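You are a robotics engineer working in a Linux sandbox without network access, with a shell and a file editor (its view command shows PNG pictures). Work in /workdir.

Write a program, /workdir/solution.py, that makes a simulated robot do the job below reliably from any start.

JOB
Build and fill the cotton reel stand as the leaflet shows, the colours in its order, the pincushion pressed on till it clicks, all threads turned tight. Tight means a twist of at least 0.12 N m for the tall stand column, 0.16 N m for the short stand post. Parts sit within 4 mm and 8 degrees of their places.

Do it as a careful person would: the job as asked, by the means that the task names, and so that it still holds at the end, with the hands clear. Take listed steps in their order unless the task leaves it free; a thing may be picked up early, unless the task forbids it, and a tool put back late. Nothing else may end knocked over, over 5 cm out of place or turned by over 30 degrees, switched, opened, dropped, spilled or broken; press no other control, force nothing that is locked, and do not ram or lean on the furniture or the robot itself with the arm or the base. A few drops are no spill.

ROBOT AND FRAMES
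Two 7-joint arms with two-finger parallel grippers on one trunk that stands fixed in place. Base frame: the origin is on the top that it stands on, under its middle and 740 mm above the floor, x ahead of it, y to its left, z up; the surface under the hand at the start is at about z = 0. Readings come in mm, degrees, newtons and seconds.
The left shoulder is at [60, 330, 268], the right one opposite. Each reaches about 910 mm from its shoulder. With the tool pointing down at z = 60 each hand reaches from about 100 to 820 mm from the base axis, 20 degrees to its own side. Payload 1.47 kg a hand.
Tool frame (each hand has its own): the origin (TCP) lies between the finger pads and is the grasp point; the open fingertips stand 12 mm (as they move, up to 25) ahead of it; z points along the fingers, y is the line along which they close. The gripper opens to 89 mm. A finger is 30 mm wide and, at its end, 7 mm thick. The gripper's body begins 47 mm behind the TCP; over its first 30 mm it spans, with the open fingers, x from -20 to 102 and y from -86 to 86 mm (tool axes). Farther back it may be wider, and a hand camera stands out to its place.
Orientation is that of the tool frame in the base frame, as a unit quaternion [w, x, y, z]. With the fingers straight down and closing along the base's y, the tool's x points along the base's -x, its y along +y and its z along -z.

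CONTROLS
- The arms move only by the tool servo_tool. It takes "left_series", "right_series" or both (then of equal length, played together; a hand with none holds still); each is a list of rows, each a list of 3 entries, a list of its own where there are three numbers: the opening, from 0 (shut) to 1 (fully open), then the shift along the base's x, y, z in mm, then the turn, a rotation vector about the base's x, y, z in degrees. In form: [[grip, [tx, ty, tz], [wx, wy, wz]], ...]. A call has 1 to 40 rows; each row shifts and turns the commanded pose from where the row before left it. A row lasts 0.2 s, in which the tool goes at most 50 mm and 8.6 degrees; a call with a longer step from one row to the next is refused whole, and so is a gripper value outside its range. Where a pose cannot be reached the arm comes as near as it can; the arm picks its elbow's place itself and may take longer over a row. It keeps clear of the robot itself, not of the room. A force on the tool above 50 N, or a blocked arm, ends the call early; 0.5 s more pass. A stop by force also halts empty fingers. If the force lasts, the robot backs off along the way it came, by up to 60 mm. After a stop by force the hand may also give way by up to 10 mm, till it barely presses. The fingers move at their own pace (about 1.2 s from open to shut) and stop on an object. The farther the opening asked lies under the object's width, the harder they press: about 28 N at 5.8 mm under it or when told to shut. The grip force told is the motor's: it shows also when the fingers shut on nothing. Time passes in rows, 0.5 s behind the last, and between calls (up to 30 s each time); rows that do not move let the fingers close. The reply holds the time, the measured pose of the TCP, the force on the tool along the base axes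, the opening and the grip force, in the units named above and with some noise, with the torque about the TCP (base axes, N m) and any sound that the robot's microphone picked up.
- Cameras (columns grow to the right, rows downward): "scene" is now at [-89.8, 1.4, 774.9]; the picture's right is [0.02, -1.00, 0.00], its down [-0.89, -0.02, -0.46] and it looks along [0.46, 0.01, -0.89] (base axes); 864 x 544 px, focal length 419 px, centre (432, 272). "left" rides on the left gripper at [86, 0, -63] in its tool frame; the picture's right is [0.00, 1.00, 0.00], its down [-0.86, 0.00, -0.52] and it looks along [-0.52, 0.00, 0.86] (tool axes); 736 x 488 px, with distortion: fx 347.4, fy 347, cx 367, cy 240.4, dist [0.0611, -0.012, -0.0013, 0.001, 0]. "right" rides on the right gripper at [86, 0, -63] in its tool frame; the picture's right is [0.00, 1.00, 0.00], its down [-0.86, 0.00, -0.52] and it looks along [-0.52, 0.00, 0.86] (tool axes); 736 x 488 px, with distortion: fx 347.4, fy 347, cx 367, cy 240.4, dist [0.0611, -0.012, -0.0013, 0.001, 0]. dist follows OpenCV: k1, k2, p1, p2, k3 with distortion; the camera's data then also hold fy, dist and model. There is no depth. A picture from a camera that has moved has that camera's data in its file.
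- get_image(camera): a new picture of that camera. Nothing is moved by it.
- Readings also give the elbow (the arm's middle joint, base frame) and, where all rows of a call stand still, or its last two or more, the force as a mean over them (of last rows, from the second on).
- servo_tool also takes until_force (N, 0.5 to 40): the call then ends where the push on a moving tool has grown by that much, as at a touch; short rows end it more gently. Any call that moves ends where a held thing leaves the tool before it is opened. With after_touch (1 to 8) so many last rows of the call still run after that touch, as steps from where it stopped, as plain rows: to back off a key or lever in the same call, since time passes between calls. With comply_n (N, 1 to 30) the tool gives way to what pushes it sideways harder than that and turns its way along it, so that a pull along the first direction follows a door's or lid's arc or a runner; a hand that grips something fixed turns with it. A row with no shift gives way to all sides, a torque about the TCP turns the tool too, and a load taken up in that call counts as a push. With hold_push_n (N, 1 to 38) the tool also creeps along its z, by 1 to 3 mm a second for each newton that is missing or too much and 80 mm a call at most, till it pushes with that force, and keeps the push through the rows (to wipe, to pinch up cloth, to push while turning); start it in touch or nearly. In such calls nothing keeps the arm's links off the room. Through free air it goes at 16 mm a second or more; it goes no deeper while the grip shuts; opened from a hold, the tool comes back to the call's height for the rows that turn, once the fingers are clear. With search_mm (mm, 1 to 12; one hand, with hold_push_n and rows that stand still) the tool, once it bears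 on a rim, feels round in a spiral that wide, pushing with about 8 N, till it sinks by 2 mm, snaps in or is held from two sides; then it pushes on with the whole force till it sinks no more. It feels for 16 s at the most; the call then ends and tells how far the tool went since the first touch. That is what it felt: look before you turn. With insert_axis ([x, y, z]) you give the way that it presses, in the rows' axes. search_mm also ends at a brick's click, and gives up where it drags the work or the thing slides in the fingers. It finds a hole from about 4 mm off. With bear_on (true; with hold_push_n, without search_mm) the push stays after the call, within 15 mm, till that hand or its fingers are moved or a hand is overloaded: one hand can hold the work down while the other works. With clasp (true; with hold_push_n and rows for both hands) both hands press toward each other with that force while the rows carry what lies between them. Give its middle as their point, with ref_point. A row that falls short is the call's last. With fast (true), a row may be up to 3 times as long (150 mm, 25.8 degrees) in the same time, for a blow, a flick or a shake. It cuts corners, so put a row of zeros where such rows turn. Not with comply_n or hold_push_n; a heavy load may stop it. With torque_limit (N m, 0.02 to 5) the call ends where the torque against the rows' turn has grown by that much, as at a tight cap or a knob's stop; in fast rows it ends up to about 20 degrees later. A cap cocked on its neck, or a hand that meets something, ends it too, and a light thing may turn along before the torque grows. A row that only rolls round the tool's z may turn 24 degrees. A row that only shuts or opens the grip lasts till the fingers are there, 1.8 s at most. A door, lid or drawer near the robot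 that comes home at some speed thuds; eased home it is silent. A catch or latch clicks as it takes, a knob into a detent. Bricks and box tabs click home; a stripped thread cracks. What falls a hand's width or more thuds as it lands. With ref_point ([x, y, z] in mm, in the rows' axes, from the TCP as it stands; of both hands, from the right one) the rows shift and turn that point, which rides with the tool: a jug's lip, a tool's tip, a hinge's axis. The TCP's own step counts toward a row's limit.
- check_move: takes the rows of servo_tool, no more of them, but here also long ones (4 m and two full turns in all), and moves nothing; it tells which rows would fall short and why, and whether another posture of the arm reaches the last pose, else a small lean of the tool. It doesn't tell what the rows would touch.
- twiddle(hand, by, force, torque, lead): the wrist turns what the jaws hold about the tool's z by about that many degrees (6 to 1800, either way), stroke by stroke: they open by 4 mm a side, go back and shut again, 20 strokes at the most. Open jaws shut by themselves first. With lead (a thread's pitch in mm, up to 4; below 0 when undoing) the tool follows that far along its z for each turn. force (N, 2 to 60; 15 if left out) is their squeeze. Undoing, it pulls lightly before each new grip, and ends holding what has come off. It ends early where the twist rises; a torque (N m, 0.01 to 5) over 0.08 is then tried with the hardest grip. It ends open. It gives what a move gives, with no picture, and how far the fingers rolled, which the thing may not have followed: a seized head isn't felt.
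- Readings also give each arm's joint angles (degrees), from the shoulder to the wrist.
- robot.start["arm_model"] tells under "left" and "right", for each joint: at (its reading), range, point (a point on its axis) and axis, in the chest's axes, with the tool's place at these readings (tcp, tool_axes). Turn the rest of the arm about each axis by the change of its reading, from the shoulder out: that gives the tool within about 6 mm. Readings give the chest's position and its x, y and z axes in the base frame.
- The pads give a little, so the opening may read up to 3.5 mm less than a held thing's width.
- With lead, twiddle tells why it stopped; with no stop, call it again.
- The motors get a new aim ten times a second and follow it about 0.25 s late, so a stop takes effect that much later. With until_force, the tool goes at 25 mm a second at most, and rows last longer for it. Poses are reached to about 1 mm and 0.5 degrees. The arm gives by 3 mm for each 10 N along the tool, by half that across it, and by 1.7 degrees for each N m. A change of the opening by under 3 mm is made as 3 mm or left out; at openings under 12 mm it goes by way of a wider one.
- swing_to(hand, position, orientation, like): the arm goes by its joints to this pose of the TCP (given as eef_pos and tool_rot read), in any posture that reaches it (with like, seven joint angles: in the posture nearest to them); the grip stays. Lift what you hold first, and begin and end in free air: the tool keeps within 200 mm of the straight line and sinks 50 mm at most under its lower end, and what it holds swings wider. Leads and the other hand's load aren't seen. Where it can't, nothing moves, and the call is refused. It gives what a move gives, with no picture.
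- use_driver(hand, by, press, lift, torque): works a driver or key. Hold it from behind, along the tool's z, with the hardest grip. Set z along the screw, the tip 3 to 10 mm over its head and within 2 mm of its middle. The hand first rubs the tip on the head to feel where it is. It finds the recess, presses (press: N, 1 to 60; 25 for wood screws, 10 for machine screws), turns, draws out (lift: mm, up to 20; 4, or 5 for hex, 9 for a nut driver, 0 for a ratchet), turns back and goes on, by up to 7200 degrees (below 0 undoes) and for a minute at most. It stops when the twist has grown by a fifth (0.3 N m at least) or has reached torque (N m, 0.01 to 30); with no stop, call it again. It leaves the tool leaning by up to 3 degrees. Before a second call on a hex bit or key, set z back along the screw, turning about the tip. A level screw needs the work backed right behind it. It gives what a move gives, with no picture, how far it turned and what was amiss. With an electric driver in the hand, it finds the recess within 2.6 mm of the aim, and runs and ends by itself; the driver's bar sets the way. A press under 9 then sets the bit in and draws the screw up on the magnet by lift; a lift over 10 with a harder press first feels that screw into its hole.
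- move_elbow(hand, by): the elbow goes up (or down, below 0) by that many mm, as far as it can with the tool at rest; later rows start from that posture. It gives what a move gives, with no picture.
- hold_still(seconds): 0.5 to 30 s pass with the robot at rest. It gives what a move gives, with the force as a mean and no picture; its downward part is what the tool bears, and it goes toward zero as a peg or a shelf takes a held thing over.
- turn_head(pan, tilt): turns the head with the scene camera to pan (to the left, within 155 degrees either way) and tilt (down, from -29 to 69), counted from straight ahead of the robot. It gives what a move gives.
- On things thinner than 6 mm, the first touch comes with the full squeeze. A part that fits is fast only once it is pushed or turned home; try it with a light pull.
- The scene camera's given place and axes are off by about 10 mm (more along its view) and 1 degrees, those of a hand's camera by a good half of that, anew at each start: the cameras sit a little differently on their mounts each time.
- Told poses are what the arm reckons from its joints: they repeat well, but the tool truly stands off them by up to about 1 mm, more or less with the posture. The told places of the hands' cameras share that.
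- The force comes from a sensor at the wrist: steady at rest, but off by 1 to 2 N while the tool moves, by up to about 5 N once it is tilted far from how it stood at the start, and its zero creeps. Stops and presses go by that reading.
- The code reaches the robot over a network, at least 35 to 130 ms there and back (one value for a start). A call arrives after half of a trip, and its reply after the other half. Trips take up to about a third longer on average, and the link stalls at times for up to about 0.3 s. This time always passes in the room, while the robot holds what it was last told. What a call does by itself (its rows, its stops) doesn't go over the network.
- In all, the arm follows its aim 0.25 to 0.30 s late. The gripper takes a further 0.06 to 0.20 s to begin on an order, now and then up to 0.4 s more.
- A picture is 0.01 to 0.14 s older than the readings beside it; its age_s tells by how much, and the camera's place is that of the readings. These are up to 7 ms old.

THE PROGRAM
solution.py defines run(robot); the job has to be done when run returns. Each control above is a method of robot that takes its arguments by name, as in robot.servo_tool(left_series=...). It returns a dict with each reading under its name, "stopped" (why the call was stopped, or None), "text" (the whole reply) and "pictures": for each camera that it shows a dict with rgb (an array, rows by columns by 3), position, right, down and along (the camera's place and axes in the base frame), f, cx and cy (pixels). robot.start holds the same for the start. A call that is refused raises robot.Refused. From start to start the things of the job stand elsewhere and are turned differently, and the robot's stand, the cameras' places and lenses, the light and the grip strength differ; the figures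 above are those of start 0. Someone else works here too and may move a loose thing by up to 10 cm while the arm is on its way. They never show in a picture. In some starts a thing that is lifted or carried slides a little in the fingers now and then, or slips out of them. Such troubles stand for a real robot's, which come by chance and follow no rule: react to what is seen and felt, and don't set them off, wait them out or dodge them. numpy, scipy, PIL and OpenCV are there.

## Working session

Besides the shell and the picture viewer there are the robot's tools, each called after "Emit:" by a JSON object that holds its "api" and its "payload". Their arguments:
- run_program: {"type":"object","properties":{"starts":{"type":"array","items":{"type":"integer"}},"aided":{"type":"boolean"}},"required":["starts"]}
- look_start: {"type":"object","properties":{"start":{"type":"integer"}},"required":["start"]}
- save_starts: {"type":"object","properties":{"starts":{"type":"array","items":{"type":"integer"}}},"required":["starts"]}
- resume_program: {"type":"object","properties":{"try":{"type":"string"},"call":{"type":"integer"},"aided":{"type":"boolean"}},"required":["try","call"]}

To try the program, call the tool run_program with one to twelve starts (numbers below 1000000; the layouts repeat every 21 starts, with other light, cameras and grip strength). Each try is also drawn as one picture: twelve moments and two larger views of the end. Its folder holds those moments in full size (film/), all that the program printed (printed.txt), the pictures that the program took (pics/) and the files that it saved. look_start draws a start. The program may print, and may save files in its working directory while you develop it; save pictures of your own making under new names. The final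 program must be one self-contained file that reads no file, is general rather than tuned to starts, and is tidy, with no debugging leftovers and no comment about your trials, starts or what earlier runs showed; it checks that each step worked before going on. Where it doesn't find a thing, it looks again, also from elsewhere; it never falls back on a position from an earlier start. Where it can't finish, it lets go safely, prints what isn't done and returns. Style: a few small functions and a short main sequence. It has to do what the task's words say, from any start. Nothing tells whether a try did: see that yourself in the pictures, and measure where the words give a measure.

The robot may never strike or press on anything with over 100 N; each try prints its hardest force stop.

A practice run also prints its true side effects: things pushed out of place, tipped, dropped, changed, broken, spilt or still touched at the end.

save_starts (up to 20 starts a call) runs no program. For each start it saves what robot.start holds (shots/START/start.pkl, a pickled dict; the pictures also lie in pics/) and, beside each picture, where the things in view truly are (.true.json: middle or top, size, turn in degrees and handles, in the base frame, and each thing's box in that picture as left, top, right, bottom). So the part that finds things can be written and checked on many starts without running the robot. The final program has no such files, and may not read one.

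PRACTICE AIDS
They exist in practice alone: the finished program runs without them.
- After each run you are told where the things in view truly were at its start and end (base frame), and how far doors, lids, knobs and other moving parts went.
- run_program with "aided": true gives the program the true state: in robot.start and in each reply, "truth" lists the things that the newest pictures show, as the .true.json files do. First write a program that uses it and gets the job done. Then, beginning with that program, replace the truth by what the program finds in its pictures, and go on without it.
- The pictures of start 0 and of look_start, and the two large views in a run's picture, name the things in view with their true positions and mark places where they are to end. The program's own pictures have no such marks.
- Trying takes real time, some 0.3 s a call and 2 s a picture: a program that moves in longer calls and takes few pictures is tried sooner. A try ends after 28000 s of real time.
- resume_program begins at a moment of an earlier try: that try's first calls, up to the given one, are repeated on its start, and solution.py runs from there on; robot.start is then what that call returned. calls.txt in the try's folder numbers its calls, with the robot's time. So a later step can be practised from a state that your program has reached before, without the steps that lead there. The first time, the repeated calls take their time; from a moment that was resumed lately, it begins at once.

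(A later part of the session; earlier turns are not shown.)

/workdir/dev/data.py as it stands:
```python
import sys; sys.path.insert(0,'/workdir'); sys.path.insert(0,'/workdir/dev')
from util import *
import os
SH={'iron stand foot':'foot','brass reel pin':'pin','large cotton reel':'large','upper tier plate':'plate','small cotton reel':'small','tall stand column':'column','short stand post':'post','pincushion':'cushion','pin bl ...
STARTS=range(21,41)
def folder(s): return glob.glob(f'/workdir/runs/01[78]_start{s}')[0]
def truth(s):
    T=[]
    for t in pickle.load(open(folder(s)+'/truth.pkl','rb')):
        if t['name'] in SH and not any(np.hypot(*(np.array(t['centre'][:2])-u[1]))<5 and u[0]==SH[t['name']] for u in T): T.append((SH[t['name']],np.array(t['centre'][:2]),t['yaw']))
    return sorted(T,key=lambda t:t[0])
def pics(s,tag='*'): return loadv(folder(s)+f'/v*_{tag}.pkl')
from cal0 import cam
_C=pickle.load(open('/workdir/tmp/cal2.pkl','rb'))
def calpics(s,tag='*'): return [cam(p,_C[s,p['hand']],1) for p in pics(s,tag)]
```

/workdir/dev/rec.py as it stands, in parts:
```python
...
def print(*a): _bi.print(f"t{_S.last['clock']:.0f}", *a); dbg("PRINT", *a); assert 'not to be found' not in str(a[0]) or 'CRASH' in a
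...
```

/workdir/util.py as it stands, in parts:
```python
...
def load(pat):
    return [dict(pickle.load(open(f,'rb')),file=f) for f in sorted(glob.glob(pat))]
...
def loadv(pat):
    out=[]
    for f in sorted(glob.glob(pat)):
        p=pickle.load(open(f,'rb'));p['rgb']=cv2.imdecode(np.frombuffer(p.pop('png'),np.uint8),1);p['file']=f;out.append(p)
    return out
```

```bash
cd /workdir && cat dev/rec.py dev/sumlog.py dev/track.py dev/th.py build.sh
```

```text
# ---------------------------------------------------------------- dev recorder
import pickle as _pk, builtins as _bi, time as _time, sys as _sys
np.set_printoptions(suppress=True, linewidth=220, precision=1)
_log = open("log.txt", "w", buffering=1)
def dbg(*a): _bi.print(*a, file=_log)
def print(*a): _bi.print(f"t{_S.last['clock']:.0f}", *a); dbg("PRINT", *a); assert 'not to be found' not in str(a[0]) or 'CRASH' in a
_S = None
_tf = open('truths.pkl', 'wb')
_KIND = {FOOT: 'iron stand', COLUMN: 'tall', PIN: 'brass', PLATE: 'upper', POST: 'short', CUSHION: 'pincush', LARGE_REEL: 'large', SMALL_REEL: 'small', BLOCK: 'pin block'}
def _true(t):
    c = t.world(t.shape.height / 2 * Z); T = [u for u in _S.truth or [] if u['name'].startswith(_KIND.get(t.shape, '?'))]
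    if not T: return ''
    u = min(T, key=lambda u: np.linalg.norm(u['centre'] - c))
    return f"true-est {np.array(u['centre']) - c} tilt {u['tilt']}" + (f" dyaw {wrap(u['yaw'] - bearing(t.R[:, 0]), 90):.1f}" if t.shape.period else '')
class _Rec:
    def __init__(s, robot):
        s._r = robot; s.start = robot.start; s.Refused = robot.Refused; s.n = 0; s.last = dict(robot.start); s.truth = robot.start.get('truth'); s.job = None; s.h = 'left'
    def __getattr__(s, name):
        f = getattr(s._r, name)
        def call(**k):
            try: r = f(**k)
            except s.Refused as e:
                dbg('   REFUSED', name, np.array(k.get('position', [])), str(e)[:200]); raise
            s.n += 1; s.truth = r.get('truth') or s.truth
            if r.get('truth'): _pk.dump((s.n, name, r.get('clock'), r['truth']), _tf); _tf.flush()
            if name == 'get_image':
                h = k['camera']; pic = dict(r['pictures'][h])
                pic.update(p=np.array(s.last[h + '_eef_pos']), R=rotation_of(s.last[h + '_tool_rot']), w=s.last[h + '_grip_width'], hand=h, truth=s.truth); del pic['rgb']
                if s.job:
                    pic['mount'] = [a.mount for a in s.job.arms if a.hand == h][0]
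                    pic['things'] = [(t.name, t.p, t.R) for t in s.job.others()]; pic['load'] = [a.load.name for a in s.job.arms if a.load]
                pic['png'] = cv2.imencode('.jpg', r['pictures'][h]['rgb'], [1, 97, cv2.IMWRITE_JPEG_SAMPLING_FACTOR, cv2.IMWRITE_JPEG_SAMPLING_FACTOR_444])[1].tobytes()
                _pk.dump(pic, open(f'v{s.n:04d}_{h[0]}.pkl', 'wb')); dbg(f'   #{s.n} image {h}')
            elif name == 'check_move':
                if 'every row is in reach' not in r['text']: dbg(f'   #{s.n} check', r['text'][:260].replace('\n', ' '))
            else:
                s.last = r; h = s.h = k.get('hand') or ('left' if 'left_series' in k else 'right' if 'right_series' in k else s.h)
                x = {a: b for a, b in k.items() if not a.endswith('series') and a not in ('hand', 'orientation', 'like', 'position')}
                load = [a.load for a in s.job.arms if a.load] if s.job else []
                if name != 'hold_still' or r.get('heard') or r['stopped']:
                    dbg(f"   #{s.n} t{r['clock']:.0f} {name[:5]} {h[0]}", np.array(r[h + '_eef_pos']), 'f', np.array(r[h + '_ft_force']), 'tz %.2f' % r[h + '_torque'][2], 'w', r[h + '_grip_width'],
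                        *x.values(), (r['stopped'] or '').split(';')[0].replace('the force on the tool changed by as much as was asked', 'touch'), r.get('heard') or '', r.get('fingers rolled', ''), np.round(r[h + '_joint angles']).astype(int) if name == 'swing_to' else '')
            return r
        return call
_fit, _detect, _depth = fit, detect, [0]
def fit(thing, views, others, shifts, turns=(), *a, **k):
    m = _fit(thing, views, others, shifts, turns, *a, **k)
    if not _depth[0]: dbg(f'   fit {thing.name} {len(shifts)}+{len(turns)} d', m.thing.p - thing.p, turn_between(thing.R, m.thing.R), f'e{m.edge:.2f} c{m.colour:.2f}', _true(m.thing))
    return m
def detect(thing, *a, **k):
    _depth[0] += 1; m = _detect(thing, *a, **k); _depth[0] -= 1
    dbg(f'   detect {thing.name}', m.thing.p, f'e{m.edge:.2f} c{m.colour:.2f}', _true(m.thing)); return m
_fit_held = fit_held
def fit_held(part, view, *a):
    _depth[0] += 1; m = _fit_held(part, view, *a); _depth[0] -= 1
    d = m.thing.p - part.p
    dbg(f'   held {part.name}', d, turn_between(part.R, m.thing.R), f'e{m.edge:.2f}', _true(m.thing), 'SLID' if abs(d[2]) > .01 else ''); return m
def _trace(name):
    f = getattr(Job, name)
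    def g(self, *a, **k):
        _S.job = self
        dbg(f"{name.upper()} t{_S.last['clock']:.0f}", *[getattr(getattr(x, 'part', x), 'name', getattr(x, 'hand', '')) for x in a[:2]])
        return f(self, *a, **k)
    setattr(Job, name, g)
for _n in ('survey', 'search', 'fetch', 'aim', 'insert', 'screw', 'press', 'confirm'): _trace(_n)
_run = run
def run(robot):
    global _S
    t = _time.time(); dbg('wall start', _time.strftime('%H:%M:%S')); _S = _Rec(robot)
    try: (globals().get('experiment') or _run)(_S)
    except Exception as e:
        import traceback; dbg(traceback.format_exc()); print('CRASH', repr(e)[:150], traceback.extract_tb(e.__traceback__)[-1].lineno)
    finally: dbg('wall', _time.time() - t, 'cpu', _time.process_time())
import sys,re,glob
for pat in sys.argv[1:]:
  for f in sorted(glob.glob(f'/workdir/runs/{pat}*/log.txt')):
    out=[];ph='';n=0
    for l in open(f):
        w=l.split()
        if not w: continue
        if w[0] in('FETCH','AIM','INSERT','SCREW','PRESS','CONFIRM','SEARCH','SURVEY') or w[0].isupper() and w[0]!='REFUSED':
            if ph=='INSERT': out.append(f'x{n}')
            ph=w[0];n=0
            if ph=='AIM': out.append('| '+w[2][0].upper()+':'+''.join(x[:3] for x in w[-2:]))
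            if ph=='PRINT': out.append('<<'+' '.join(w[1:])[:70]+'>>')
            if ph=='SEARCH': out.append('SEARCH')
        elif ph=='INSERT' and re.search(r'w [\d.]+ (3|7) ',l): n+=1
        elif 'REFUSED' in l: out.append('REF')
        elif ' check ' in l: out.append('chk')
        elif w[0]=='wall' and w[1]!='start': out.append(f'wall {float(w[1]):.0f} cpu {float(w[3]):.0f}')
        if w[0]=='held':
            e=float(re.search(r' e(-?[\d.]+)',l)[1])
            if e<.38 or 'SLID' in l: out.append(f'({ph[:3]} held e{e}'+(' SLID'+re.search(r'\[.*?\] \[.*?\]',l)[0] if 'SLID' in l else '')+')')
        if w[0]=='fit':
            e=float(re.search(r' e(-?[\d.]+)',l)[1]);c=float(re.search(r' c(-?[\d.]+)',l)[1])
            if e<.33 or c<.12: out.append(f'({ph[:3]} {w[1][:4]} e{e} c{c})')
    print(f.split('/')[-2],' '.join(out))
import pickle,sys
d,name,a,b=sys.argv[1:5]
f=open(f'/workdir/runs/{d}/truths.pkl','rb');last=None
try:
  while 1:
    n,call,c,T=pickle.load(f)
    r=[(t['centre'],t['tilt'],t['yaw']) for t in T if t['name'].startswith(name)]
    if int(a)<=n<=int(b) and r!=last: print(n,call,c,r);last=r
except EOFError: pass
import sys; sys.path.insert(0,'/workdir'); sys.path.insert(0,'/workdir/dev')
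from util import loadv,grid
exec(open('/workdir/dev/tv.py').read().split("if __name__")[0])
def thing(name,p,R):
    for k,(sh,paint,g,w) in {'tall':(COLUMN,'walnut',80,25.5),'brass':(PIN,'brass',63,6.7),'large':(LARGE_REEL,0,44,31.6),'upper':(PLATE,'walnut',35,26.7),'short':(POST,'walnut',52,24.9),'small':(SMALL_REEL,0,34,22.9),'pincush':(CUSHION,'crimson',28,42),'foot':(FOOT,'iron',0,0),'pin block':(BLOCK,'beech',0,0),'arm':(ARM_BASE,'white',0,0),'head':(HEAD_POLE,'iron',0,0)}.items():
        if name.startswith(k): return Thing(name,sh,paint or name.split()[1],g,w,p,R)
def view(p):
    a=FA();a.mount=p['mount'];return mk(a,p)
KIND = {FOOT: 'iron stand', COLUMN: 'tall', PIN: 'brass', PLATE: 'upper', POST: 'short', CUSHION: 'pincush', LARGE_REEL: 'large', SMALL_REEL: 'small', BLOCK: 'pin block'}
def true(t,p):
    c=t.world(t.shape.height/2*Z);T=[u for u in p['truth'] if u['name'].startswith(KIND[t.shape])]
    if not T: return None,None
    u=min(T,key=lambda u:np.linalg.norm(u['centre']-c));return u['centre']-c,u['tilt']
def held(p):
    T=[thing(*t) for t in p['things'] if t[0]==p['load'][0]]
    return min(T,key=lambda t:np.linalg.norm(t.p-p['p']+40*Z))
if __name__=='__main__':
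  np.set_printoptions(precision=1)
  for pat in sys.argv[1:]:
    for p in loadv(f'/workdir/runs/{pat}*/v*.pkl'):
        if not p.get('load'): continue
        v=view(p);t=held(p);x,y=heading(bearing(v.R[:,1])+90),v.R[:,1];B=np.array([x,y,Z]);piv=v.p+12*v.R[:,2]
        d,tilt=true(t,p);line=f"{p['file'][-19:-4]} {t.name[:9]:9} true {None if d is None else B@d} {tilt}"
        for sh,tu in (([2*x,2*y],[]),([3*x,1.5*y,10*Z],[10*y])):
            m=fit(t,[v],[],sh,tu,pivot=piv);line+=f" | {B@(m.thing.p-t.p)} {turn_between(t.R,m.thing.R)@y:.1f} e{m.edge:.2f}"
        print(line)
#!/bin/sh
cd /workdir; cat src/*.py > tmp/clean.py
if [ "$1" = clean ]; then cp tmp/clean.py solution.py; else cat tmp/clean.py dev/rec.py $1 > solution.py; fi
python3 -m py_compile solution.py && rm -rf __pycache__
```

```bash
cd /workdir && python3 dev/sumlog.py 022 | cut -c1-2500
```

```text
022_start46 | R:stacol x1 | R:brapin x1 | L:brapin x1 | L:brapin x1 | L:brapin x2 (FET larg e0.03 c0.0) <<the large green reel has been moved>> | L:greree x1 | R:bluree x1 | R:yelree x1 | L:redree x1 | L:tiepla x1 (CON foot e0.32 c0.36) | R:stapos (AIM tall e0.55 c0.0) x1 (FET smal e0.57 c0.01) SEARCH <<the small white reel has been moved>> (FET smal e0.57 c0.05) | R:whiree x1 | R:pinree x1 | L:whiree x1 | R:pinree x1 | R:rigpin x1 <<the stand is built>> wall 1064 cpu 68
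022_start47 | R:stacol x1 | R:brapin x1 | R:brapin x1 | R:brapin x3 | R:brapin x1 | L:greree x1 (FET larg e0.01 c0.0) <<the large blue reel has been moved>> | R:bluree x1 | R:yelree x1 | L:redree x1 | R:tiepla x1 (CON foot e0.32 c0.35) | R:stapos (AIM tall e0.51 c0.0) x1 | R:whiree x1 | L:pinree x1 | R:whiree chk x5 | R:pinree x1 | R:rigpin x1 <<the stand is built>> wall 1085 cpu 69
022_start48 | R:stacol x1 | L:brapin x1 | L:brapin (INS held e0.78 SLID[-0.4  1.2 -0.6] [1.  0.3 0. ]) x4 (CON bras e0.69 c0.07) | R:brapin x1 | L:brapin x1 | L:greree x1 | L:bluree x1 | L:yelree x1 | L:redree x1 | R:tiepla x1 (CON foot e0.31 c0.34) | R:stapos (AIM tall e0.5 c0.0) x1 | R:whiree x1 | L:pinree x1 | R:whiree x1 | R:pinree x1 | R:rigpin x1 <<the stand is built>> wall 1016 cpu 76
022_start49 | R:stacol x1 | L:brapin x1 | L:brapin x1 (CON bras e0.68 c0.08) | L:brapin x1 | L:brapin x1 | L:greree x1 | L:bluree (INS foot e0.51 c0.05) x1 | L:yelree x1 | L:redree x1 | L:tiepla x1 | L:stapos x1 | R:whiree x1 | R:pinree x1 | L:whiree x1 | R:pinree x1 | L:lefpin x1 <<the stand is built>> wall 1086 cpu 64
022_start50 | L:stacol x1 | L:brapin (AIM held e0.52 SLID[-1.3 -0.7 -2. ] [-0.  -0.9 -0. ]) x1 | L:brapin x1 | L:brapin x1 | L:brapin x1 | L:greree x1 | R:bluree x1 | L:yelree x1 | L:redree (INS foot e0.4 c0.1) x1 | R:tiepla x1 (CON foot e0.31 c0.22) | L:stapos (AIM tall e0.43 c0.0) x1 | R:whiree x1 | L:pinree x1 | L:whiree x1 | R:pinree x1 | R:rigpin x1 <<the stand is built>> wall 1071 cpu 67
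022_start51 | L:stacol x1 | L:brapin x1 (CON bras e0.68 c0.1) | L:brapin x1 | R:brapin x4 | R:brapin x1 | L:greree x1 | R:bluree x1 | R:yelree x1 | L:redree x1 | R:tiepla x1 (CON foot e0.29 c0.27) | L:stapos (AIM tall e0.46 c0.0) x1 | R:whiree x1 | L:pinree x1 (FET smal e0.58 c-0.04) SEARCH <<the small white reel has been moved>> (FET smal e0.58 c-0.05) SEARCH <<the small white reel has been moved>> (FET smal e0.57 c-0.04) SEARCH <<the small white reel has been moved>> (FET smal e0.58 c0.0) SEARCH <<the small white reel has been moved>> (FET smal e0.57 c-0.05) SEARCH <<the small white reel has been moved>> <<not done: small white reel, small pink reel, pincushion>> wall 1087 cpu 70
022_start52 | L:stacol x1 | L:brapin x1 | L:brapin x3 | L:brapin x2 | L:brapin x1 (FET larg e0.03 c0.0) <<the large green reel has been moved>> | L:greree x1 | L:bluree x1 | R:yelree x1 | L:redree x1 | L:tiepla <<the upper tier plate slipped out of the fingers>> (FET uppe e0.01 c0.02) <<the upper tier plate has been moved>> <<the upper tier plate slipped out of the fingers>> (FET uppe e0.11 c0.4) | R:tiepla x1 | L:stapos (AIM tall e0.45 c0.0) x1 | R:whiree x1 | L:pinree x1 <<the small white reel slipped out of the fingers>> (FET smal e0.16 c0.16) | L:whiree x1 | R:pinree x1 | L:lefpin x1 <<the stand is built>> wall 1163 cpu 74
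022_start58 | L:stacol x1 | L:brapin x1 | L:brapin x1 | L:brapin x1 | L:brapin x1 | L:greree x1 | R:bluree x1 | L:yelree (INS foot e0.45 c0.11) x1 | L:redree (AIM bras e0.64 c0.07) x1 | L:tiepla x1 <<the fingers missed the short stand post>> <<the fingers missed the short stand post>> <<the fingers missed the short stand post>> | R:stapos x1 (FET smal e0.46 c0.05) | L:whiree x1 | L:pinree x1 | R:whiree (AIM held e0.5 SLID[-0.6 -1.5 -0.1] [-1.6  1.6  0. ]) x2 | R:pinree x1 | L:lefpin x1 <<the stand is built>> wall 1075 cpu 70
```

```bash
cd /workdir && grep -n "PRINT" runs/022_start51/log.txt | head; n=$(grep -n "PRINT" runs/022_start51/log.txt | head -1 | cut -d: -f1); sed -n "$((n-30)),$((n+40))p" runs/022_start51/log.txt | cut -c1-220
```

```text
626:PRINT the small white reel has been moved
657:PRINT the small white reel has been moved
688:PRINT the small white reel has been moved
718:PRINT the small white reel has been moved
750:PRINT the small white reel has been moved
754:PRINT not done: small white reel, small pink reel, pincushion
   #528 t893 servo l [178.  -37.  231.4] f [-0.2  0.2 -0.6] tz -0.01 w 31.7    
   #530 image left
   fit foot 2+1 d [-0.2 -0.2  0. ] [ 0.  0. -0.] e0.47 c0.37 true-est [0.5 0.1 6. ] tilt 0 dyaw 1.1
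   fit small pink reel 2+0 d [ 0.  -0.6  0. ] [0. 0. 0.] e0.61 c0.72 true-est [-0.1  0.4 -0. ] tilt 0
FETCH t894 small white reel small white reel
   #531 t896 servo l [178.5 -36.3 300.7] f [-0.1 -0.1 -1. ] tz -0.01 w 31.7    
   #532 t900 swing l [498.7 -40.6 299.6] f [-0.4  0.2 -0.7] tz -0.01 w 31.7    [  36   20    5   80   -2   81 -124]
   #534 t901 servo l [497.6 -39.4 128.8] f [-0.3  0.6 -0.5] tz 0.01 w 36.7    
   #536 image left
   fit small white reel 2+0 d [0.7 1.2 0. ] [0. 0. 0.] e0.60 c0.85 true-est [ 0.8 -0.1  0. ] tilt 0
   #537 t904 servo l [499.3 -39.9  69.2] f [-0.2  0.5 -0.4] tz 0.00 w 36.7    
   #539 image left
   fit small white reel 2+0 d [ 0.2 -0.2  0. ] [0. 0. 0.] e0.58 c-0.04 true-est [0.5 0.2 0. ] tilt 0
   detect small white reel [567.   87.4   0. ] e0.13 c0.54 true-est [ -67.  -126.4    0. ] tilt 0
SEARCH t904 small white reel
   #540 t907 servo l [498.9 -39.6 298.6] f [-0.3  0.4 -1.1] tz -0.01 w 36.7    
   #541 t910 swing l [264.7 -25.2 330.3] f [-0.8  0.4 -0.6] tz 0.01 w 36.7    [ 58 -25   2 129   1  62  -1]
   #543 image left
   #544 t913 swing l [461.5 245.4 330.5] f [ 0.   0.5 -0.3] tz -0.01 w 36.7    [ -1 -26  10 129   6  61  -5]
   #546 image left
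   #547 t916 swing l [395.2 566.4 330.7] f [ 0.   0.3 -0.3] tz 0.00 w 36.7    [-24 -26 -10 129  -5  62   4]
   #549 image left
   #550 t920 swing l [-130.9  737.5  329.8] f [-0.5  0.3 -0.2] tz 0.00 w 36.7    [-117   -6    2  106    0   80    0]
   #551 t922 swing r [ 395.3 -565.7  330.2] f [-0.8 -0.2 -0.7] tz -0.01 w 31.7    [-44 -26   7 129   4  61  -3]
   #553 image right
   #554 t925 swing r [ 460.5 -244.6  330. ] f [-0.5  0.  -0.1] tz -0.02 w 31.7    [ -1 -26  11 129   6  62  -5]
   #556 image right
   #557 t928 swing r [263.6  24.4 329.9] f [ 0.6 -0.4  0.6] tz 0.01 w 31.7    [ 58 -26   2 129   1  62   0]
   #559 image right
   detect small white reel [498.7 -39.9   0. ] e0.54 c0.95 true-est [1.3 0.9 0. ] tilt 0
PRINT the small white reel has been moved
FETCH t929 small white reel small white reel
   #560 t934 swing r [ 459.5 -317.7  300.3] f [ 0.  -0.2 -0.3] tz -0.03 w 31.7    [  2 -16   0 121   0  74   0]
   #561 t936 swing r [ 279.5 -664.1  299.9] f [ 0.4 -0.3  0. ] tz -0.02 w 31.7    [-55 -16  -2 121   0  74   0]
   #562 t938 swing r [-130.5 -737.   329.6] f [ 0.3 -0.5  0. ] tz -0.02 w 31.7    [-115   -6    0  106    0   80    0]
   #563 t941 swing l [378.  572.9 300.1] f [-0.2  0.3 -0.5] tz 0.01 w 36.7    [ -36  -16   -1  121    0   74 -125]
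   #564 t944 swing l [498.8 -38.5 300.9] f [-0.3  0.4 -0.6] tz 0.01 w 36.7    [  36   20    5   80   -2   81 -124]
   #566 t946 servo l [499.1 -41.  128.5] f [-0.4  0.5 -0.4] tz 0.01 w 36.7    
   #568 image left
   fit small white reel 2+0 d [0.5 0.8 0. ] [0. 0. 0.] e0.60 c0.84 true-est [0.8 0.1 0. ] tilt 0
   #569 t948 servo l [498.5 -39.9  69.2] f [-0.6  0.6 -0.8] tz 0.00 w 36.7    
   #571 image left
   fit small white reel 2+0 d [ 0.3 -0.3  0. ] [0. 0. 0.] e0.58 c-0.05 true-est [0.6 0.3 0. ] tilt 0
   detect small white reel [567.4  87.5   0. ] e0.14 c0.51 true-est [ -67.4 -126.5    0. ] tilt 0
SEARCH t949 small white reel
   #572 t952 servo l [498.3 -39.1 298.6] f [-0.4  0.6 -1.2] tz -0.01 w 36.7    
   #573 t955 swing l [264.9 -25.1 330.1] f [-1.1  0.7 -0.8] tz 0.01 w 36.7    [ 58 -25   2 129   1  61  -1]
   #575 image left
   #576 t958 swing l [460.7 243.1 329.8] f [-0.4  0.4 -0.4] tz -0.02 w 36.7    [ 25 -26 -10 129  -6  62   5]
   #578 image left
   #579 t962 swing l [395.7 565.1 329.8] f [-0.3  0.2 -0.6] tz -0.02 w 36.7    [-43 -26   7 129   4  61  -3]
   #581 image left
   #582 t966 swing l [-129.   738.1  330.3] f [-0.4  0.3 -0.7] tz -0.01 w 36.7    [-116   -6    1  107    0   79    0]
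   #583 t968 swing r [ 163.8 -715.9  300.6] f [-1.1 -0.4 -1.1] tz 0.02 w 31.7    [-88 -28  11 135   6  57  -5]
   #584 t970 swing r [ 394.7 -565.9  330.3] f [-0.9 -0.3 -0.6] tz 0.01 w 31.7    [-44 -26   7 129   4  61  -3]
   #586 image right
   #587 t974 swing r [ 461.  -246.2  330.2] f [-0.4 -0.3 -0.4] tz -0.01 w 31.7    [ -1 -26  10 129   6  62  -5]
   #589 image right
   #590 t977 swing r [264.8  24.9 329.7] f [ 0.6 -0.2  0.3] tz 0.01 w 31.7    [ 58 -25   2 129   1  62  -1]
   #592 image right
   detect small white reel [498.6 -39.9   0. ] e0.54 c0.94 true-est [1.4 0.9 0. ] tilt 0
PRINT the small white reel has been moved
FETCH t978 small white reel small white reel
   #593 t982 swing r [ 460.2 -318.   300.2] f [ 0.1 -0.4 -0.2] tz -0.02 w 31.7    [  2 -15   0 121   0  74   0]
   #594 t984 swing r [ 279.4 -663.7  299.7] f [-0.1  0.   0.1] tz -0.01 w 31.7    [-54 -16  -2 121   0  74   0]
   #595 t987 swing r [-128.8 -738.1  330. ] f [ 0.  -0.1 -0.1] tz -0.03 w 31.7    [-116   -6    1  106    0   79    0]
   #596 t991 swing l [378.4 572.2 299.9] f [-0.6  0.6 -0.8] tz 0.00 w 36.7    [ -37  -15    0  121    0   74 -124]
   #597 t994 swing l [499.6 -38.6 300.2] f [-0.3  0.3 -0.7] tz 0.00 w 36.7    [  36   20    5   80   -2   81 -124]
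   #599 t996 servo l [496.9 -41.1 128.5] f [-0.3  0.8 -0.6] tz 0.00 w 36.7    
   #601 image left
   fit small white reel 2+0 d [0.1 0.7 0. ] [0. 0. 0.] e0.60 c0.84 true-est [1.3 0.2 0. ] tilt 0
```

```bash
cd /workdir && cat util.py dev/to.py dev/tv.py && python3 -c "
from util import *
import cv2
a=loadv('runs/022_start51/v0536_l.pkl')[0];b=loadv('runs/022_start51/v0539_l.pkl')[0]
import numpy as np
cv2.imwrite('tmp/a.png',np.hstack([a['rgb'],b['rgb']])[...,::-1])
"
```

```text
import numpy as np, cv2, pickle, json
def proj(p,X):
    X=np.asarray(X,float); R=np.array([p['right'],p['down'],p['along']])
    c=(X-p['position'])@R.T; x=c[...,0]/c[...,2]; y=c[...,1]/c[...,2]
    k1,k2,p1,p2,k3=p.get('dist',np.zeros(5)); r2=x*x+y*y; k=1+k1*r2+k2*r2*r2
    xd=x*k+2*p1*x*y+p2*(r2+2*x*x); yd=y*k+p1*(r2+2*y*y)+2*p2*x*y
    return np.stack([p['f']*xd+p['cx'],p.get('fy',p['f'])*yd+p['cy']],-1)
import glob
def load(pat):
    return [dict(pickle.load(open(f,'rb')),file=f) for f in sorted(glob.glob(pat))]
def grid(ims,n,name,scale=1):
    h=max(i.shape[0] for i in ims);w=max(i.shape[1] for i in ims)
    ims=[np.pad(i,((0,h-i.shape[0]),(0,w-i.shape[1]),(0,0))) for i in ims]
    while len(ims)%n: ims.append(np.zeros_like(ims[0]))
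    im=np.vstack([np.hstack(ims[k:k+n]) for k in range(0,len(ims),n)])
    if scale!=1: im=cv2.resize(im,None,fx=scale,fy=scale,interpolation=cv2.INTER_AREA if scale<1 else cv2.INTER_CUBIC)
    cv2.imwrite(name,im[...,::-1])
def plane(p,o,u,v,ur,vr,res):
    U,V=np.meshgrid(np.arange(*ur,res),np.arange(vr[1],vr[0],-res))
    X=np.array(o)+U[...,None]*np.array(u)+V[...,None]*np.array(v)
    m=proj(p,X).astype(np.float32)
    return cv2.remap(p['rgb'],m[...,0],m[...,1],cv2.INTER_CUBIC)
def rulers(im,ur,vr,res,step=10):
    im=im.copy();o=im.copy()
    for u in range(int(np.ceil(ur[0]/step))*step,int(ur[1]),step):
        x=int(round((u-ur[0])/res));cv2.line(o,(x,0),(x,im.shape[0]),(0,255,255),1)
    for v in range(int(np.ceil(vr[0]/step))*step,int(vr[1]),step):
        y=int(round((vr[1]-v)/res));cv2.line(o,(0,y),(im.shape[1],y),(0,255,255),1)
    im=cv2.addWeighted(im,.7,o,.3,0)
    for u in range(int(np.ceil(ur[0]/step))*step,int(ur[1]),step):
        cv2.putText(im,str(u),(int((u-ur[0])/res)+1,10),0,.33,(255,255,0),1)
    for v in range(int(np.ceil(vr[0]/step))*step,int(vr[1]),step):
        cv2.putText(im,str(v),(1,int((vr[1]-v)/res)-1),0,.33,(255,255,0),1)
    return im
def loadv(pat):
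    out=[]
    for f in sorted(glob.glob(pat)):
        p=pickle.load(open(f,'rb'));p['rgb']=cv2.imdecode(np.frombuffer(p.pop('png'),np.uint8),1);p['file']=f;out.append(p)
    return out
import sys
exec(open('/workdir/dev/th.py').read().split("if __name__=='__main__':\n  np.set")[0])
def crop(v,t,S=5,half=(70,90)):
    im=show(v,[t],scale=S);raw=cv2.resize(v.rgb,None,fx=S,fy=S,interpolation=cv2.INTER_CUBIC)
    c=np.int32(v.pixels(t.world(t.shape.height/2*Z))*S)
    f=lambda im:np.pad(im,((1000,1000),(1000,1000),(0,0)))[c[1]+1000-half[1]*S:c[1]+1000+half[1]*S,c[0]+1000-half[0]*S:c[0]+1000+half[0]*S]
    return f(raw),f(im)
if __name__=='__main__':
    ims=[]
    for f in sys.argv[1:]:
        p=loadv('/workdir/runs/'+f+'*')[0];v=view(p);t=held(p);x,y=heading(bearing(v.R[:,1])+90),v.R[:,1]
        m=fit(t,[v],[],[2*x,2*y]);ims+=crop(v,m.thing,4,(60,105))
    grid(ims,4,'/workdir/tmp/a.png')
import sys,time; sys.path.insert(0,'/workdir/dev')
import data
from util import grid
exec(open('/workdir/src/a_shapes.py').read()+open('/workdir/src/b_vision.py').read())
np.set_printoptions(suppress=True,linewidth=220,precision=2)
class FA:
    def __init__(s): s.mount=np.zeros(6);s.eye=np.array([86,0,-63.]);s.axes=np.array([[0,1,0],[-.8557,0,-.5174],[-.5174,0,.8557]]).T
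def mk(arm,p):
    arm.p,arm.R,arm.width=p['p'],p['R'],p['w'];v=View(arm,p);v.rgb=p['rgb'];v.file=p['file'];return v
def kit():
    T=[Thing('block',BLOCK,'beech',riders=[Thing('pin',PIN,'brass',63,6.7,p=p) for p in SLOTS]),Thing('plate',PLATE,'walnut',35,26.7),Thing('column',COLUMN,'walnut',80,25.5),Thing('cushion',CUSHION,'crimson',28,42)]
    T+=[Thing(c,LARGE_REEL,c,44,31.6) for c in ('green','blue','yellow','red')]+[Thing('post',POST,'walnut',52,24.9)]
    return T+[Thing(c,SMALL_REEL,c,34,22.9) for c in ('pink','pink','white','white')]
def show(view,things,others=(),scale=2):
    im=cv2.resize(view.rgb,None,fx=scale,fy=scale,interpolation=cv2.INTER_CUBIC)
    for t in things:
        pts,_=view.outline([t,*t.riders],[o for o in [*things,*others] if o is not t])
        for u in view.pixels(pts): cv2.circle(im,tuple(np.int32(((u+.5)*scale-.5)*16)),12,(0,255,255),-1,cv2.LINE_AA,4)
    return im
def scene(s,verbose=True):
    t0=time.time();A={'left':FA(),'right':FA()};P=data.pics(s);V=[mk(A[p['hand']],p) for p in P];T=data.truth(s);t1=time.time()
    foot,e,c=detect(Thing('foot',FOOT,'iron'),V[:6],[],((60,-450),(480,450)))
    F=[t for t in T if t[0]=='foot'][0]
    err=lambda f:np.r_[f.p[:2]-F[1],wrap(bearing(f.R[:,0])-F[2],90)].round(1)
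    line=f'{s} foot {err(foot)} {e:.2f} {c:.2f}'
    for h in ('right','left'):
        f2=calibrate(A[h],[v for v in V if v.arm is A[h]],foot)
        if f2 is None: print(line,'CAL FAIL');return
        foot=f2;line+=f' {err(foot)}'
    for v in V: v.mount(v.arm.mount);v.mask_fingers()
    if verbose: print(line,f'{t1-t0:.1f}s {time.time()-t1:.1f}s')
    return V,foot,T
if __name__=='__main__':
  for s in map(int,sys.argv[1:]):
    r=scene(s)
    if not r: continue
    V,foot,T=r;known=[foot]+[Thing('base',ARM_BASE,'white',p=np.array([60,y,0.])) for y in (-330,330)];line='   ';t0=time.time()
    for t in kit():
        t,e,c=detect(t,V,known,((-40,foot.p[1]-480),(570,foot.p[1]+480)))
        if not e: line+=f' {t.name} NONE';continue
        known+=[t,*t.riders];n={LARGE_REEL:'large',SMALL_REEL:'small'}.get(t.shape,t.name)
        D=[(np.hypot(*(t.p[:2]-u[1])),u) for u in T if u[0]==n]
        d,u=min(D,key=lambda d:d[0]) if D else (-1,None)
        y=f'/{wrap(bearing(t.R[:,0])-u[2],90):.0f}d' if u and n in('block','plate') else ''
        line+=f" {t.name[:3]} {'!!' if d>3 else ''}{d:.1f}{y}({e*100:.0f},{c*100:.0f})"
    print(line,f'{time.time()-t0:.0f}s')
```

View /workdir/tmp/a.png

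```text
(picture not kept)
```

```bash
cd /workdir && n=$(grep -n "PRINT" runs/022_start58/log.txt | head -1 | cut -d: -f1); sed -n "$((n-20)),$((n+60))p" runs/022_start58/log.txt | cut -c1-220
```

```text
   #389 image left
   fit foot 2+1 d [0.  0.4 0. ] [0.  0.  0.4] e0.34 c0.38 true-est [ 0.5 -0.7  6. ] tilt 0 dyaw -0.6
   fit upper tier plate 2+1 d [ 0.3 -0.6  0. ] [ 0.   0.  -0.1] e0.48 c0.47 true-est [0.4 0.1 0. ] tilt 0 dyaw 0.0
FETCH t590 short stand post short stand post
   #390 t593 servo l [227.  130.4 299.4] f [-0.6 -0.2 -0.2] tz 0.00 w 36.1    
   #391 t594 swing l [458.7 364.6 299.9] f [-0.6 -0.4 -0.3] tz -0.02 w 36.1    [ -4 -15   0 121   0  74   0]
   #392 t596 swing l [260.1 676.4 300.2] f [-0.6 -0.3 -0.1] tz -0.02 w 36.1    [-58 -15  -2 121  -1  74   1]
   #393 t599 swing l [-130.9  737.9  330.1] f [-0.5 -0.2 -0.2] tz -0.01 w 36.1    [-118   -6    2  106    0   79    0]
   #394 t601 swing r [ 363.2 -591.8  299.7] f [ 0.2 -0.3  0.2] tz 0.01 w 40.7    [-40 -15  -1 121   0  74   3]
   #395 t603 swing r [ 217.6 -229.4  299.8] f [0.1 0.  0.3] tz 0.01 w 40.7    [ 32 -60   0 149   0  92   2]
   #397 t606 servo r [ 216.6 -228.6  147.1] f [-0.1  0.   0.2] tz 0.01 w 40.7    
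   #399 image right
   fit short stand post 2+0 d [ 0.2 -0.1  0. ] [0. 0. 0.] e0.57 c0.53 true-est [ 1.2 -0.2  0.5] tilt 0
   #400 t608 servo r [ 216.5 -228.4   93.3] f [0.5 0.1 0.1] tz 0.01 w 40.7    
   #402 image right
   fit short stand post 2+0 d [-0.2  0.1  0. ] [0. 0. 0.] e0.53 c0.59 true-est [ 1.4 -0.3  0.5] tilt 0
   #403 t610 servo r [ 216.2 -228.    89.4] f [0.1 0.  0.2] tz 0.02 w 40.7 5    
   #404 t611 servo r [ 216.3 -227.9   89.5] f [ 0.1 -0.1  0.3] tz 0.01 w 40.7 5    
   #405 t612 servo r [ 216.3 -227.9   89.4] f [ 0.1 -0.2  0.2] tz 0.01 w 0.0    
   #406 t614 servo r [ 216.3 -228.    89.4] f [ 0.  -0.1  0.2] tz 0.01 w 34.0    
PRINT the fingers missed the short stand post
FETCH t614 short stand post short stand post
   #407 t616 servo r [ 215.9 -228.3  299.1] f [-0.1 -0.2  0. ] tz 0.00 w 34.0    
   #408 t618 swing r [ 217.1 -229.2  300.2] f [0.2 0.  0.1] tz 0.02 w 34.0    [ 32 -60   0 148   0  92   2]
   #410 t619 servo r [ 215.9 -228.1  146.6] f [0.2 0.  0.1] tz 0.02 w 38.9    
   #412 image right
   fit short stand post 2+0 d [0.  0.2 0. ] [0. 0. 0.] e0.57 c0.53 true-est [ 1.3 -0.5  0.5] tilt 0
   #413 t622 servo r [ 217.4 -229.1   92.7] f [ 0.2 -0.1  0.2] tz 0.01 w 38.9    
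   #415 image right
   fit short stand post 2+0 d [ 0.5 -0.   0. ] [0. 0. 0.] e0.54 c0.60 true-est [ 0.8 -0.5  0.5] tilt 0
   #416 t624 servo r [ 216.8 -228.6   88.8] f [0.2 0.  0.3] tz 0.02 w 38.9 5    
   #417 t625 servo r [ 216.8 -228.7   88.8] f [0.2 0.  0.4] tz 0.02 w 38.9 5    
   #418 t626 servo r [ 216.8 -228.7   88.8] f [0.1 0.  0.3] tz 0.02 w 0.0    
   #419 t628 servo r [ 216.8 -228.7   88.7] f [0.2 0.1 0.3] tz 0.02 w 34.0    
PRINT the fingers missed the short stand post
FETCH t628 short stand post short stand post
   #420 t630 servo r [ 217.1 -228.4  301. ] f [0.  0.3 0.6] tz 0.01 w 34.0    
   #421 t632 swing r [ 217.2 -228.2  299.5] f [ 0.2 -0.2  0.2] tz 0.02 w 34.0    [ 32 -60   0 149   0  92   3]
   #423 t633 servo r [ 217.  -228.8  147.5] f [-0.1 -0.2  0.6] tz 0.03 w 38.9    
   #425 image right
   fit short stand post 2+0 d [-0.5 -0.2  0. ] [0. 0. 0.] e0.57 c0.53 true-est [ 1.4 -0.3  0.5] tilt 0
   #426 t635 servo r [ 217.3 -228.5   93.7] f [0.3 0.  0.4] tz 0.02 w 38.9    
   #428 image right
   fit short stand post 2+0 d [ 0.1 -0.1  0. ] [0. 0. 0.] e0.52 c0.59 true-est [ 1.3 -0.2  0.5] tilt 0
   #429 t637 servo r [ 217.1 -228.2   87.8] f [0.1 0.  0.1] tz 0.01 w 38.9 5    
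   #430 t638 servo r [ 216.9 -228.2   87.7] f [0.1 0.  0.1] tz 0.01 w 38.9 5    
   #431 t640 servo r [ 216.9 -228.2   87.7] f [0.1 0.  0.1] tz 0.02 w 0.0    
   #432 t641 servo r [ 217.  -228.2   87.6] f [0.1 0.  0.1] tz 0.01 w 34.0    
PRINT the fingers missed the short stand post
FETCH t641 short stand post short stand post
   #433 t644 servo r [ 216.4 -228.5  300.1] f [0.3 0.  0.2] tz 0.01 w 34.0    
   #434 t645 swing r [ 219.1 -226.8  300.6] f [-0.1  0.1  0. ] tz 0.00 w 34.0    [ 31 -44   1 140   1 100   2]
   #436 t647 servo r [ 219.7 -227.6  149.7] f [-0.1  0.2 -0.3] tz 0.01 w 38.9    
   #438 image right
   fit short stand post 2+0 d [-0.1  0.1  0. ] [0. 0. 0.] e0.54 c0.56 true-est [ 1.3 -0.3  0.5] tilt 0
   #439 t649 servo r [ 219.  -227.7   95.6] f [-0.3  0.2  0. ] tz 0.00 w 38.9    
   #441 image right
   fit short stand post 2+0 d [-0.2  0.2  0. ] [0. 0. 0.] e0.52 c0.62 true-est [ 1.6 -0.5  0.5] tilt 0
   #442 t652 servo r [ 218.8 -226.7   63.2] f [-0.3  0.   0.3] tz 0.00 w 38.9 5    
   #443 t653 servo r [ 220.1 -226.9   54.8] f [-0.2  0.   0. ] tz 0.00 w 38.9 5    
   #444 t654 servo r [ 220.2 -226.9   54.9] f [-0.2 -0.1  0.1] tz 0.00 w 24.4    
   #445 t656 servo r [ 220.  -226.8   85.2] f [-0.1  0.3 -0.2] tz 0.00 w 24.4    
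AIM t656 right short stand post
   #446 t658 servo r [ 219.7 -227.2  300.1] f [ 0.   0.3 -0.3] tz 0.00 w 24.4    
   #447 t660 swing r [229.2 134.4 299.6] f [ 0.   0.  -0.1] tz 0.01 w 24.4    [67 17  2 82  2 96  9]
   #449 t661 servo r [229.9 133.6 238.9] f [ 0.   0.1 -0.3] tz 0.00 w 24.4    
   #451 image right
   held short stand post [-0.5 -0.1  0. ] [0. 0. 0.] e0.50 true-est [0.8 0.9 0. ] tilt 0 
   fit foot 2+1 d [-0.2 -1.   0. ] [ 0.   0.  -0.2] e0.50 c0.29 true-est [0.7 0.3 6. ] tilt 0 dyaw -0.4
   fit tall stand column 2+0 d [ 0.  -0.3  0. ] [0. 0. 0.] e0.45 c0.23 true-est [0.8 0.7 0. ] tilt 0
INSERT t662 right short stand post
   #452 t664 servo r [229.5 132.2 210.8] f [-0.1 -0.1 -0.1] tz -0.01 w 24.4    
   #453 t665 servo r [229.4 133.5 200.6] f [0. 0. 0.] tz 0.00 w 24.4    
   #454 t667 servo r [229.8 132.9 190.7] f [-0.9  0.2  1.5] tz 0.00 w 24.4 7    
   #456 image right
   fit foot 2+1 d [-0. -0.  0.] [ 0.  0. -0.] e0.49 c0.37 true-est [0.8 0.4 6. ] tilt 0 dyaw -0.4
SCREW t668 right short stand post
   #457 t669 servo r [229.9 132.9 189.7] f [-0.1  0.   0. ] tz 0.01 w 34.5    
   #458 t670 servo r [227.4 128.8 188.3] f [ 0.1 -0.1  0.2] tz 0.02 w 34.5    
   #459 t734 twidd r [228.  130.  184.1] f [-0.1 -0.1  0. ] tz 0.03 w 37.5 1800 20 0.28 1.25   1040.0 
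   #460 t788 twidd r [227.9 130.5 182.8] f [0.1 0.  0. ] tz 0.02 w 36.3 1800 20 0.28 1.25 the twist at the wrist rose to the torque asked for  412.0 
```

```bash
cd /workdir && ls runs/022_start58 | grep -v "^v0" | head -20; grep -n -E "^ *(39[5-9]|40[0-6])\b" runs/022_start58/calls.txt | cut -c1-400; python3 - <<'E'
import pickle,numpy as np
np.set_printoptions(suppress=True,precision=2)
for n in (399,402,438,441):
    p=pickle.load(open(f'/workdir/runs/022_start58/v{n:04d}_r.pkl','rb'));print(p['p'],p['R'][:,2],p['R'][:,0], np.linalg.norm(p['p']-247*p['R'][:,2]-[60,-330,268]))
import glob
f=glob.glob('/workdir/shots/*/start.pkl')[0]
s=pickle.load(open(f,'rb'));print(s['arm_model']['right'])
E
```

```text
calls.txt
film
film.png
log.txt
pics
printed.txt
solution.py
truths.pkl
395:395 603.2 s swing_to
396:396 603.2 s check_move
397:397 605.5 s servo_tool
398:398 606.5 s hold_still
399:399 606.6 s get_image
400:400 607.8 s servo_tool
401:401 608.9 s hold_still
402:402 609.0 s get_image
403:403 610.1 s servo_tool
404:404 610.9 s servo_tool
405:405 612.3 s servo_tool
406:406 613.7 s servo_tool
[ 216.6 -228.6  147.1] [-0.  0. -1.] [ 0.87  0.5  -0.  ] 225.32046350682725
[ 216.6 -228.2   93.4] [-0.  0. -1.] [ 0.87  0.5  -0.  ] 200.47629655177207
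[ 219.8 -227.6  149.9] [-0.22 -0.13 -0.97] [ 0.84  0.49 -0.25] 279.7255375406865
[ 219.3 -227.6   96. ] [-0.22 -0.13 -0.97] [ 0.84  0.48 -0.26] 261.838631379197
{'at': [65.41, -41.79, -46.85, 131.6, -29.57, 81.03, -148.13], 'range': [[-175.0, 175.0], [-116.0, 118.0], [-175.0, 175.0], [-3.0, 181.0], [-175.0, 175.0], [-95.0, 178.0], [-175.0, 175.0]], 'point': [[60.0, -330.0, 0.0], [60.0, -330.0, 0.0], [-21.3, -507.5, 218.5], [24.7, -499.1, 242.4], [341.0, -347.3, 256.2], [341.0, -347.3, 256.2], [405.7, -307.1, 159.4]], 'axis': [[0.0, 0.0, 1.0], [-0.9093, 0.4162, 0.0], [-0.2774, -0.606, 0.7456], [-0.3954, 0.7792, 0.4862], [0.8389, 0.522, -0.1543], [-0.5285, 0.8489, -0.0016], [0.0022, -0.0005, -1.0]], 'slides': [False, False, False, False, False, False, False], 'tcp': [406.1, -307.2, 9.6], 'tool_axes': [[-1.0, -0.0006, -0.0022], [-0.0006, 1.0, -0.0005], [0.0022, -0.0005, -1.0]]}
```

```bash
cd /workdir && ls runs | tr '\n' ' '; echo; grep -l "left the tool" runs/*/log.txt; grep -B3 -A1 "left the tool" runs/*/log.txt | cut -c1-200; cat runs/022_start52/printed.txt | head -30
```

```text
002_start1 003_start0 004_start0 005_start0 006_start0 007_start0 008_start0 009_start0 010_start0 011_start0 012_start0 013_start0 014_start2 014_start5 014_start9 015_start2 016_start2 017_start21 017_start22 017_start23 017_start24 017_start25 017_start26 017_start27 017_start28 017_start29 017_start30 018_start31 018_start32 018_start33 018_start34 018_start35 018_start36 018_start37 018_start38 018_start39 018_start40 019_start42 019_start43 019_start44 019_start45 020_start46 020_start47 020_start48 020_start49 020_start50 020_start51 020_start52 020_start53 020_start54 020_start55 020_start56 020_start57 021_start56 022_start46 022_start47 022_start48 022_start49 022_start50 022_start51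 022_start52 022_start58 
runs/021_start56/log.txt
runs/022_start52/log.txt
runs/021_start56/log.txt-   #374 t603 servo r [445.4 -21.9  35.3] f [-0.2 -0.1  0.7] tz 0.02 w 26.9    
runs/021_start56/log.txt-   #375 t605 servo r [444.4 -22.1  65.3] f [-0.2  0.  -0.3] tz 0.01 w 26.9    
runs/021_start56/log.txt-AIM t605 right upper tier plate
runs/021_start56/log.txt:   #376 t606 servo r [444.4 -22.3 260.1] f [-0.2 -0.1  0. ] tz 0.01 w 0.0 stopped in row 6 (right hand): the held thing left the tool   
runs/021_start56/log.txt-PRINT the upper tier plate slipped out of the fingers
--
runs/022_start52/log.txt-   #399 t636 servo l [465.2 270.3  65.6] f [ 0.4 -0.2 -1.4] tz -0.01 w 25.5    
runs/022_start52/log.txt-AIM t636 left upper tier plate
runs/022_start52/log.txt-   #400 t638 servo l [464.6 270.6 299.1] f [ 1.  -0.4 -1.4] tz -0.01 w 25.5    
runs/022_start52/log.txt:   #401 t640 swing l [412.5 151.4 300.2] f [-0.7 -4.6 -0.3] tz -0.01 w 0.0 stopped (left hand): the held thing left the tool thud  [ 27 -16   0 122   0  75 -58]
runs/022_start52/log.txt-PRINT the upper tier plate slipped out of the fingers
--
runs/022_start52/log.txt-   #415 t655 servo l [434.9 184.1  42.1] f [ 0.7 -0.2 -0.1] tz -0.01 w 40.3 5    
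runs/022_start52/log.txt-   #416 t656 servo l [434.9 185.6  35.3] f [ 1.   0.5 -0.4] tz -0.01 w 40.3 5    
runs/022_start52/log.txt-   #417 t658 servo l [434.9 185.5  35.5] f [ 1.1  0.1 -0.1] tz 0.00 w 26.7    
runs/022_start52/log.txt:   #418 t659 servo l [434.7 185.6  65.5] f [1.1 0.  0. ] tz -0.02 w 0.0 stopped in row 4 (left hand): the held thing left the tool   
runs/022_start52/log.txt-PRINT the upper tier plate slipped out of the fingers
--
runs/022_start52/log.txt-   #574 t995 servo l [154.9  22.1  42.3] f [ 0.6 -0.5 -1.1] tz -0.01 w 36.5 5    
runs/022_start52/log.txt-   #575 t996 servo l [154.7  23.4  33.7] f [ 1.1 -0.4 -0.5] tz 0.00 w 36.5 5    
runs/022_start52/log.txt-   #576 t998 servo l [154.7  23.4  33.7] f [ 1.  -0.4 -0.6] tz 0.00 w 22.9    
runs/022_start52/log.txt:   #577 t999 servo l [154.5  22.8  64.3] f [ 0.5 -0.3 -0.5] tz -0.01 w 0.0 stopped in row 4 (left hand): the held thing left the tool   
runs/022_start52/log.txt-PRINT the small white reel slipped out of the fingers
t449 the large green reel has been moved
t640 the upper tier plate slipped out of the fingers
t645 the upper tier plate has been moved
t659 the upper tier plate slipped out of the fingers
t999 the small white reel slipped out of the fingers
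t1143 the stand is built
```

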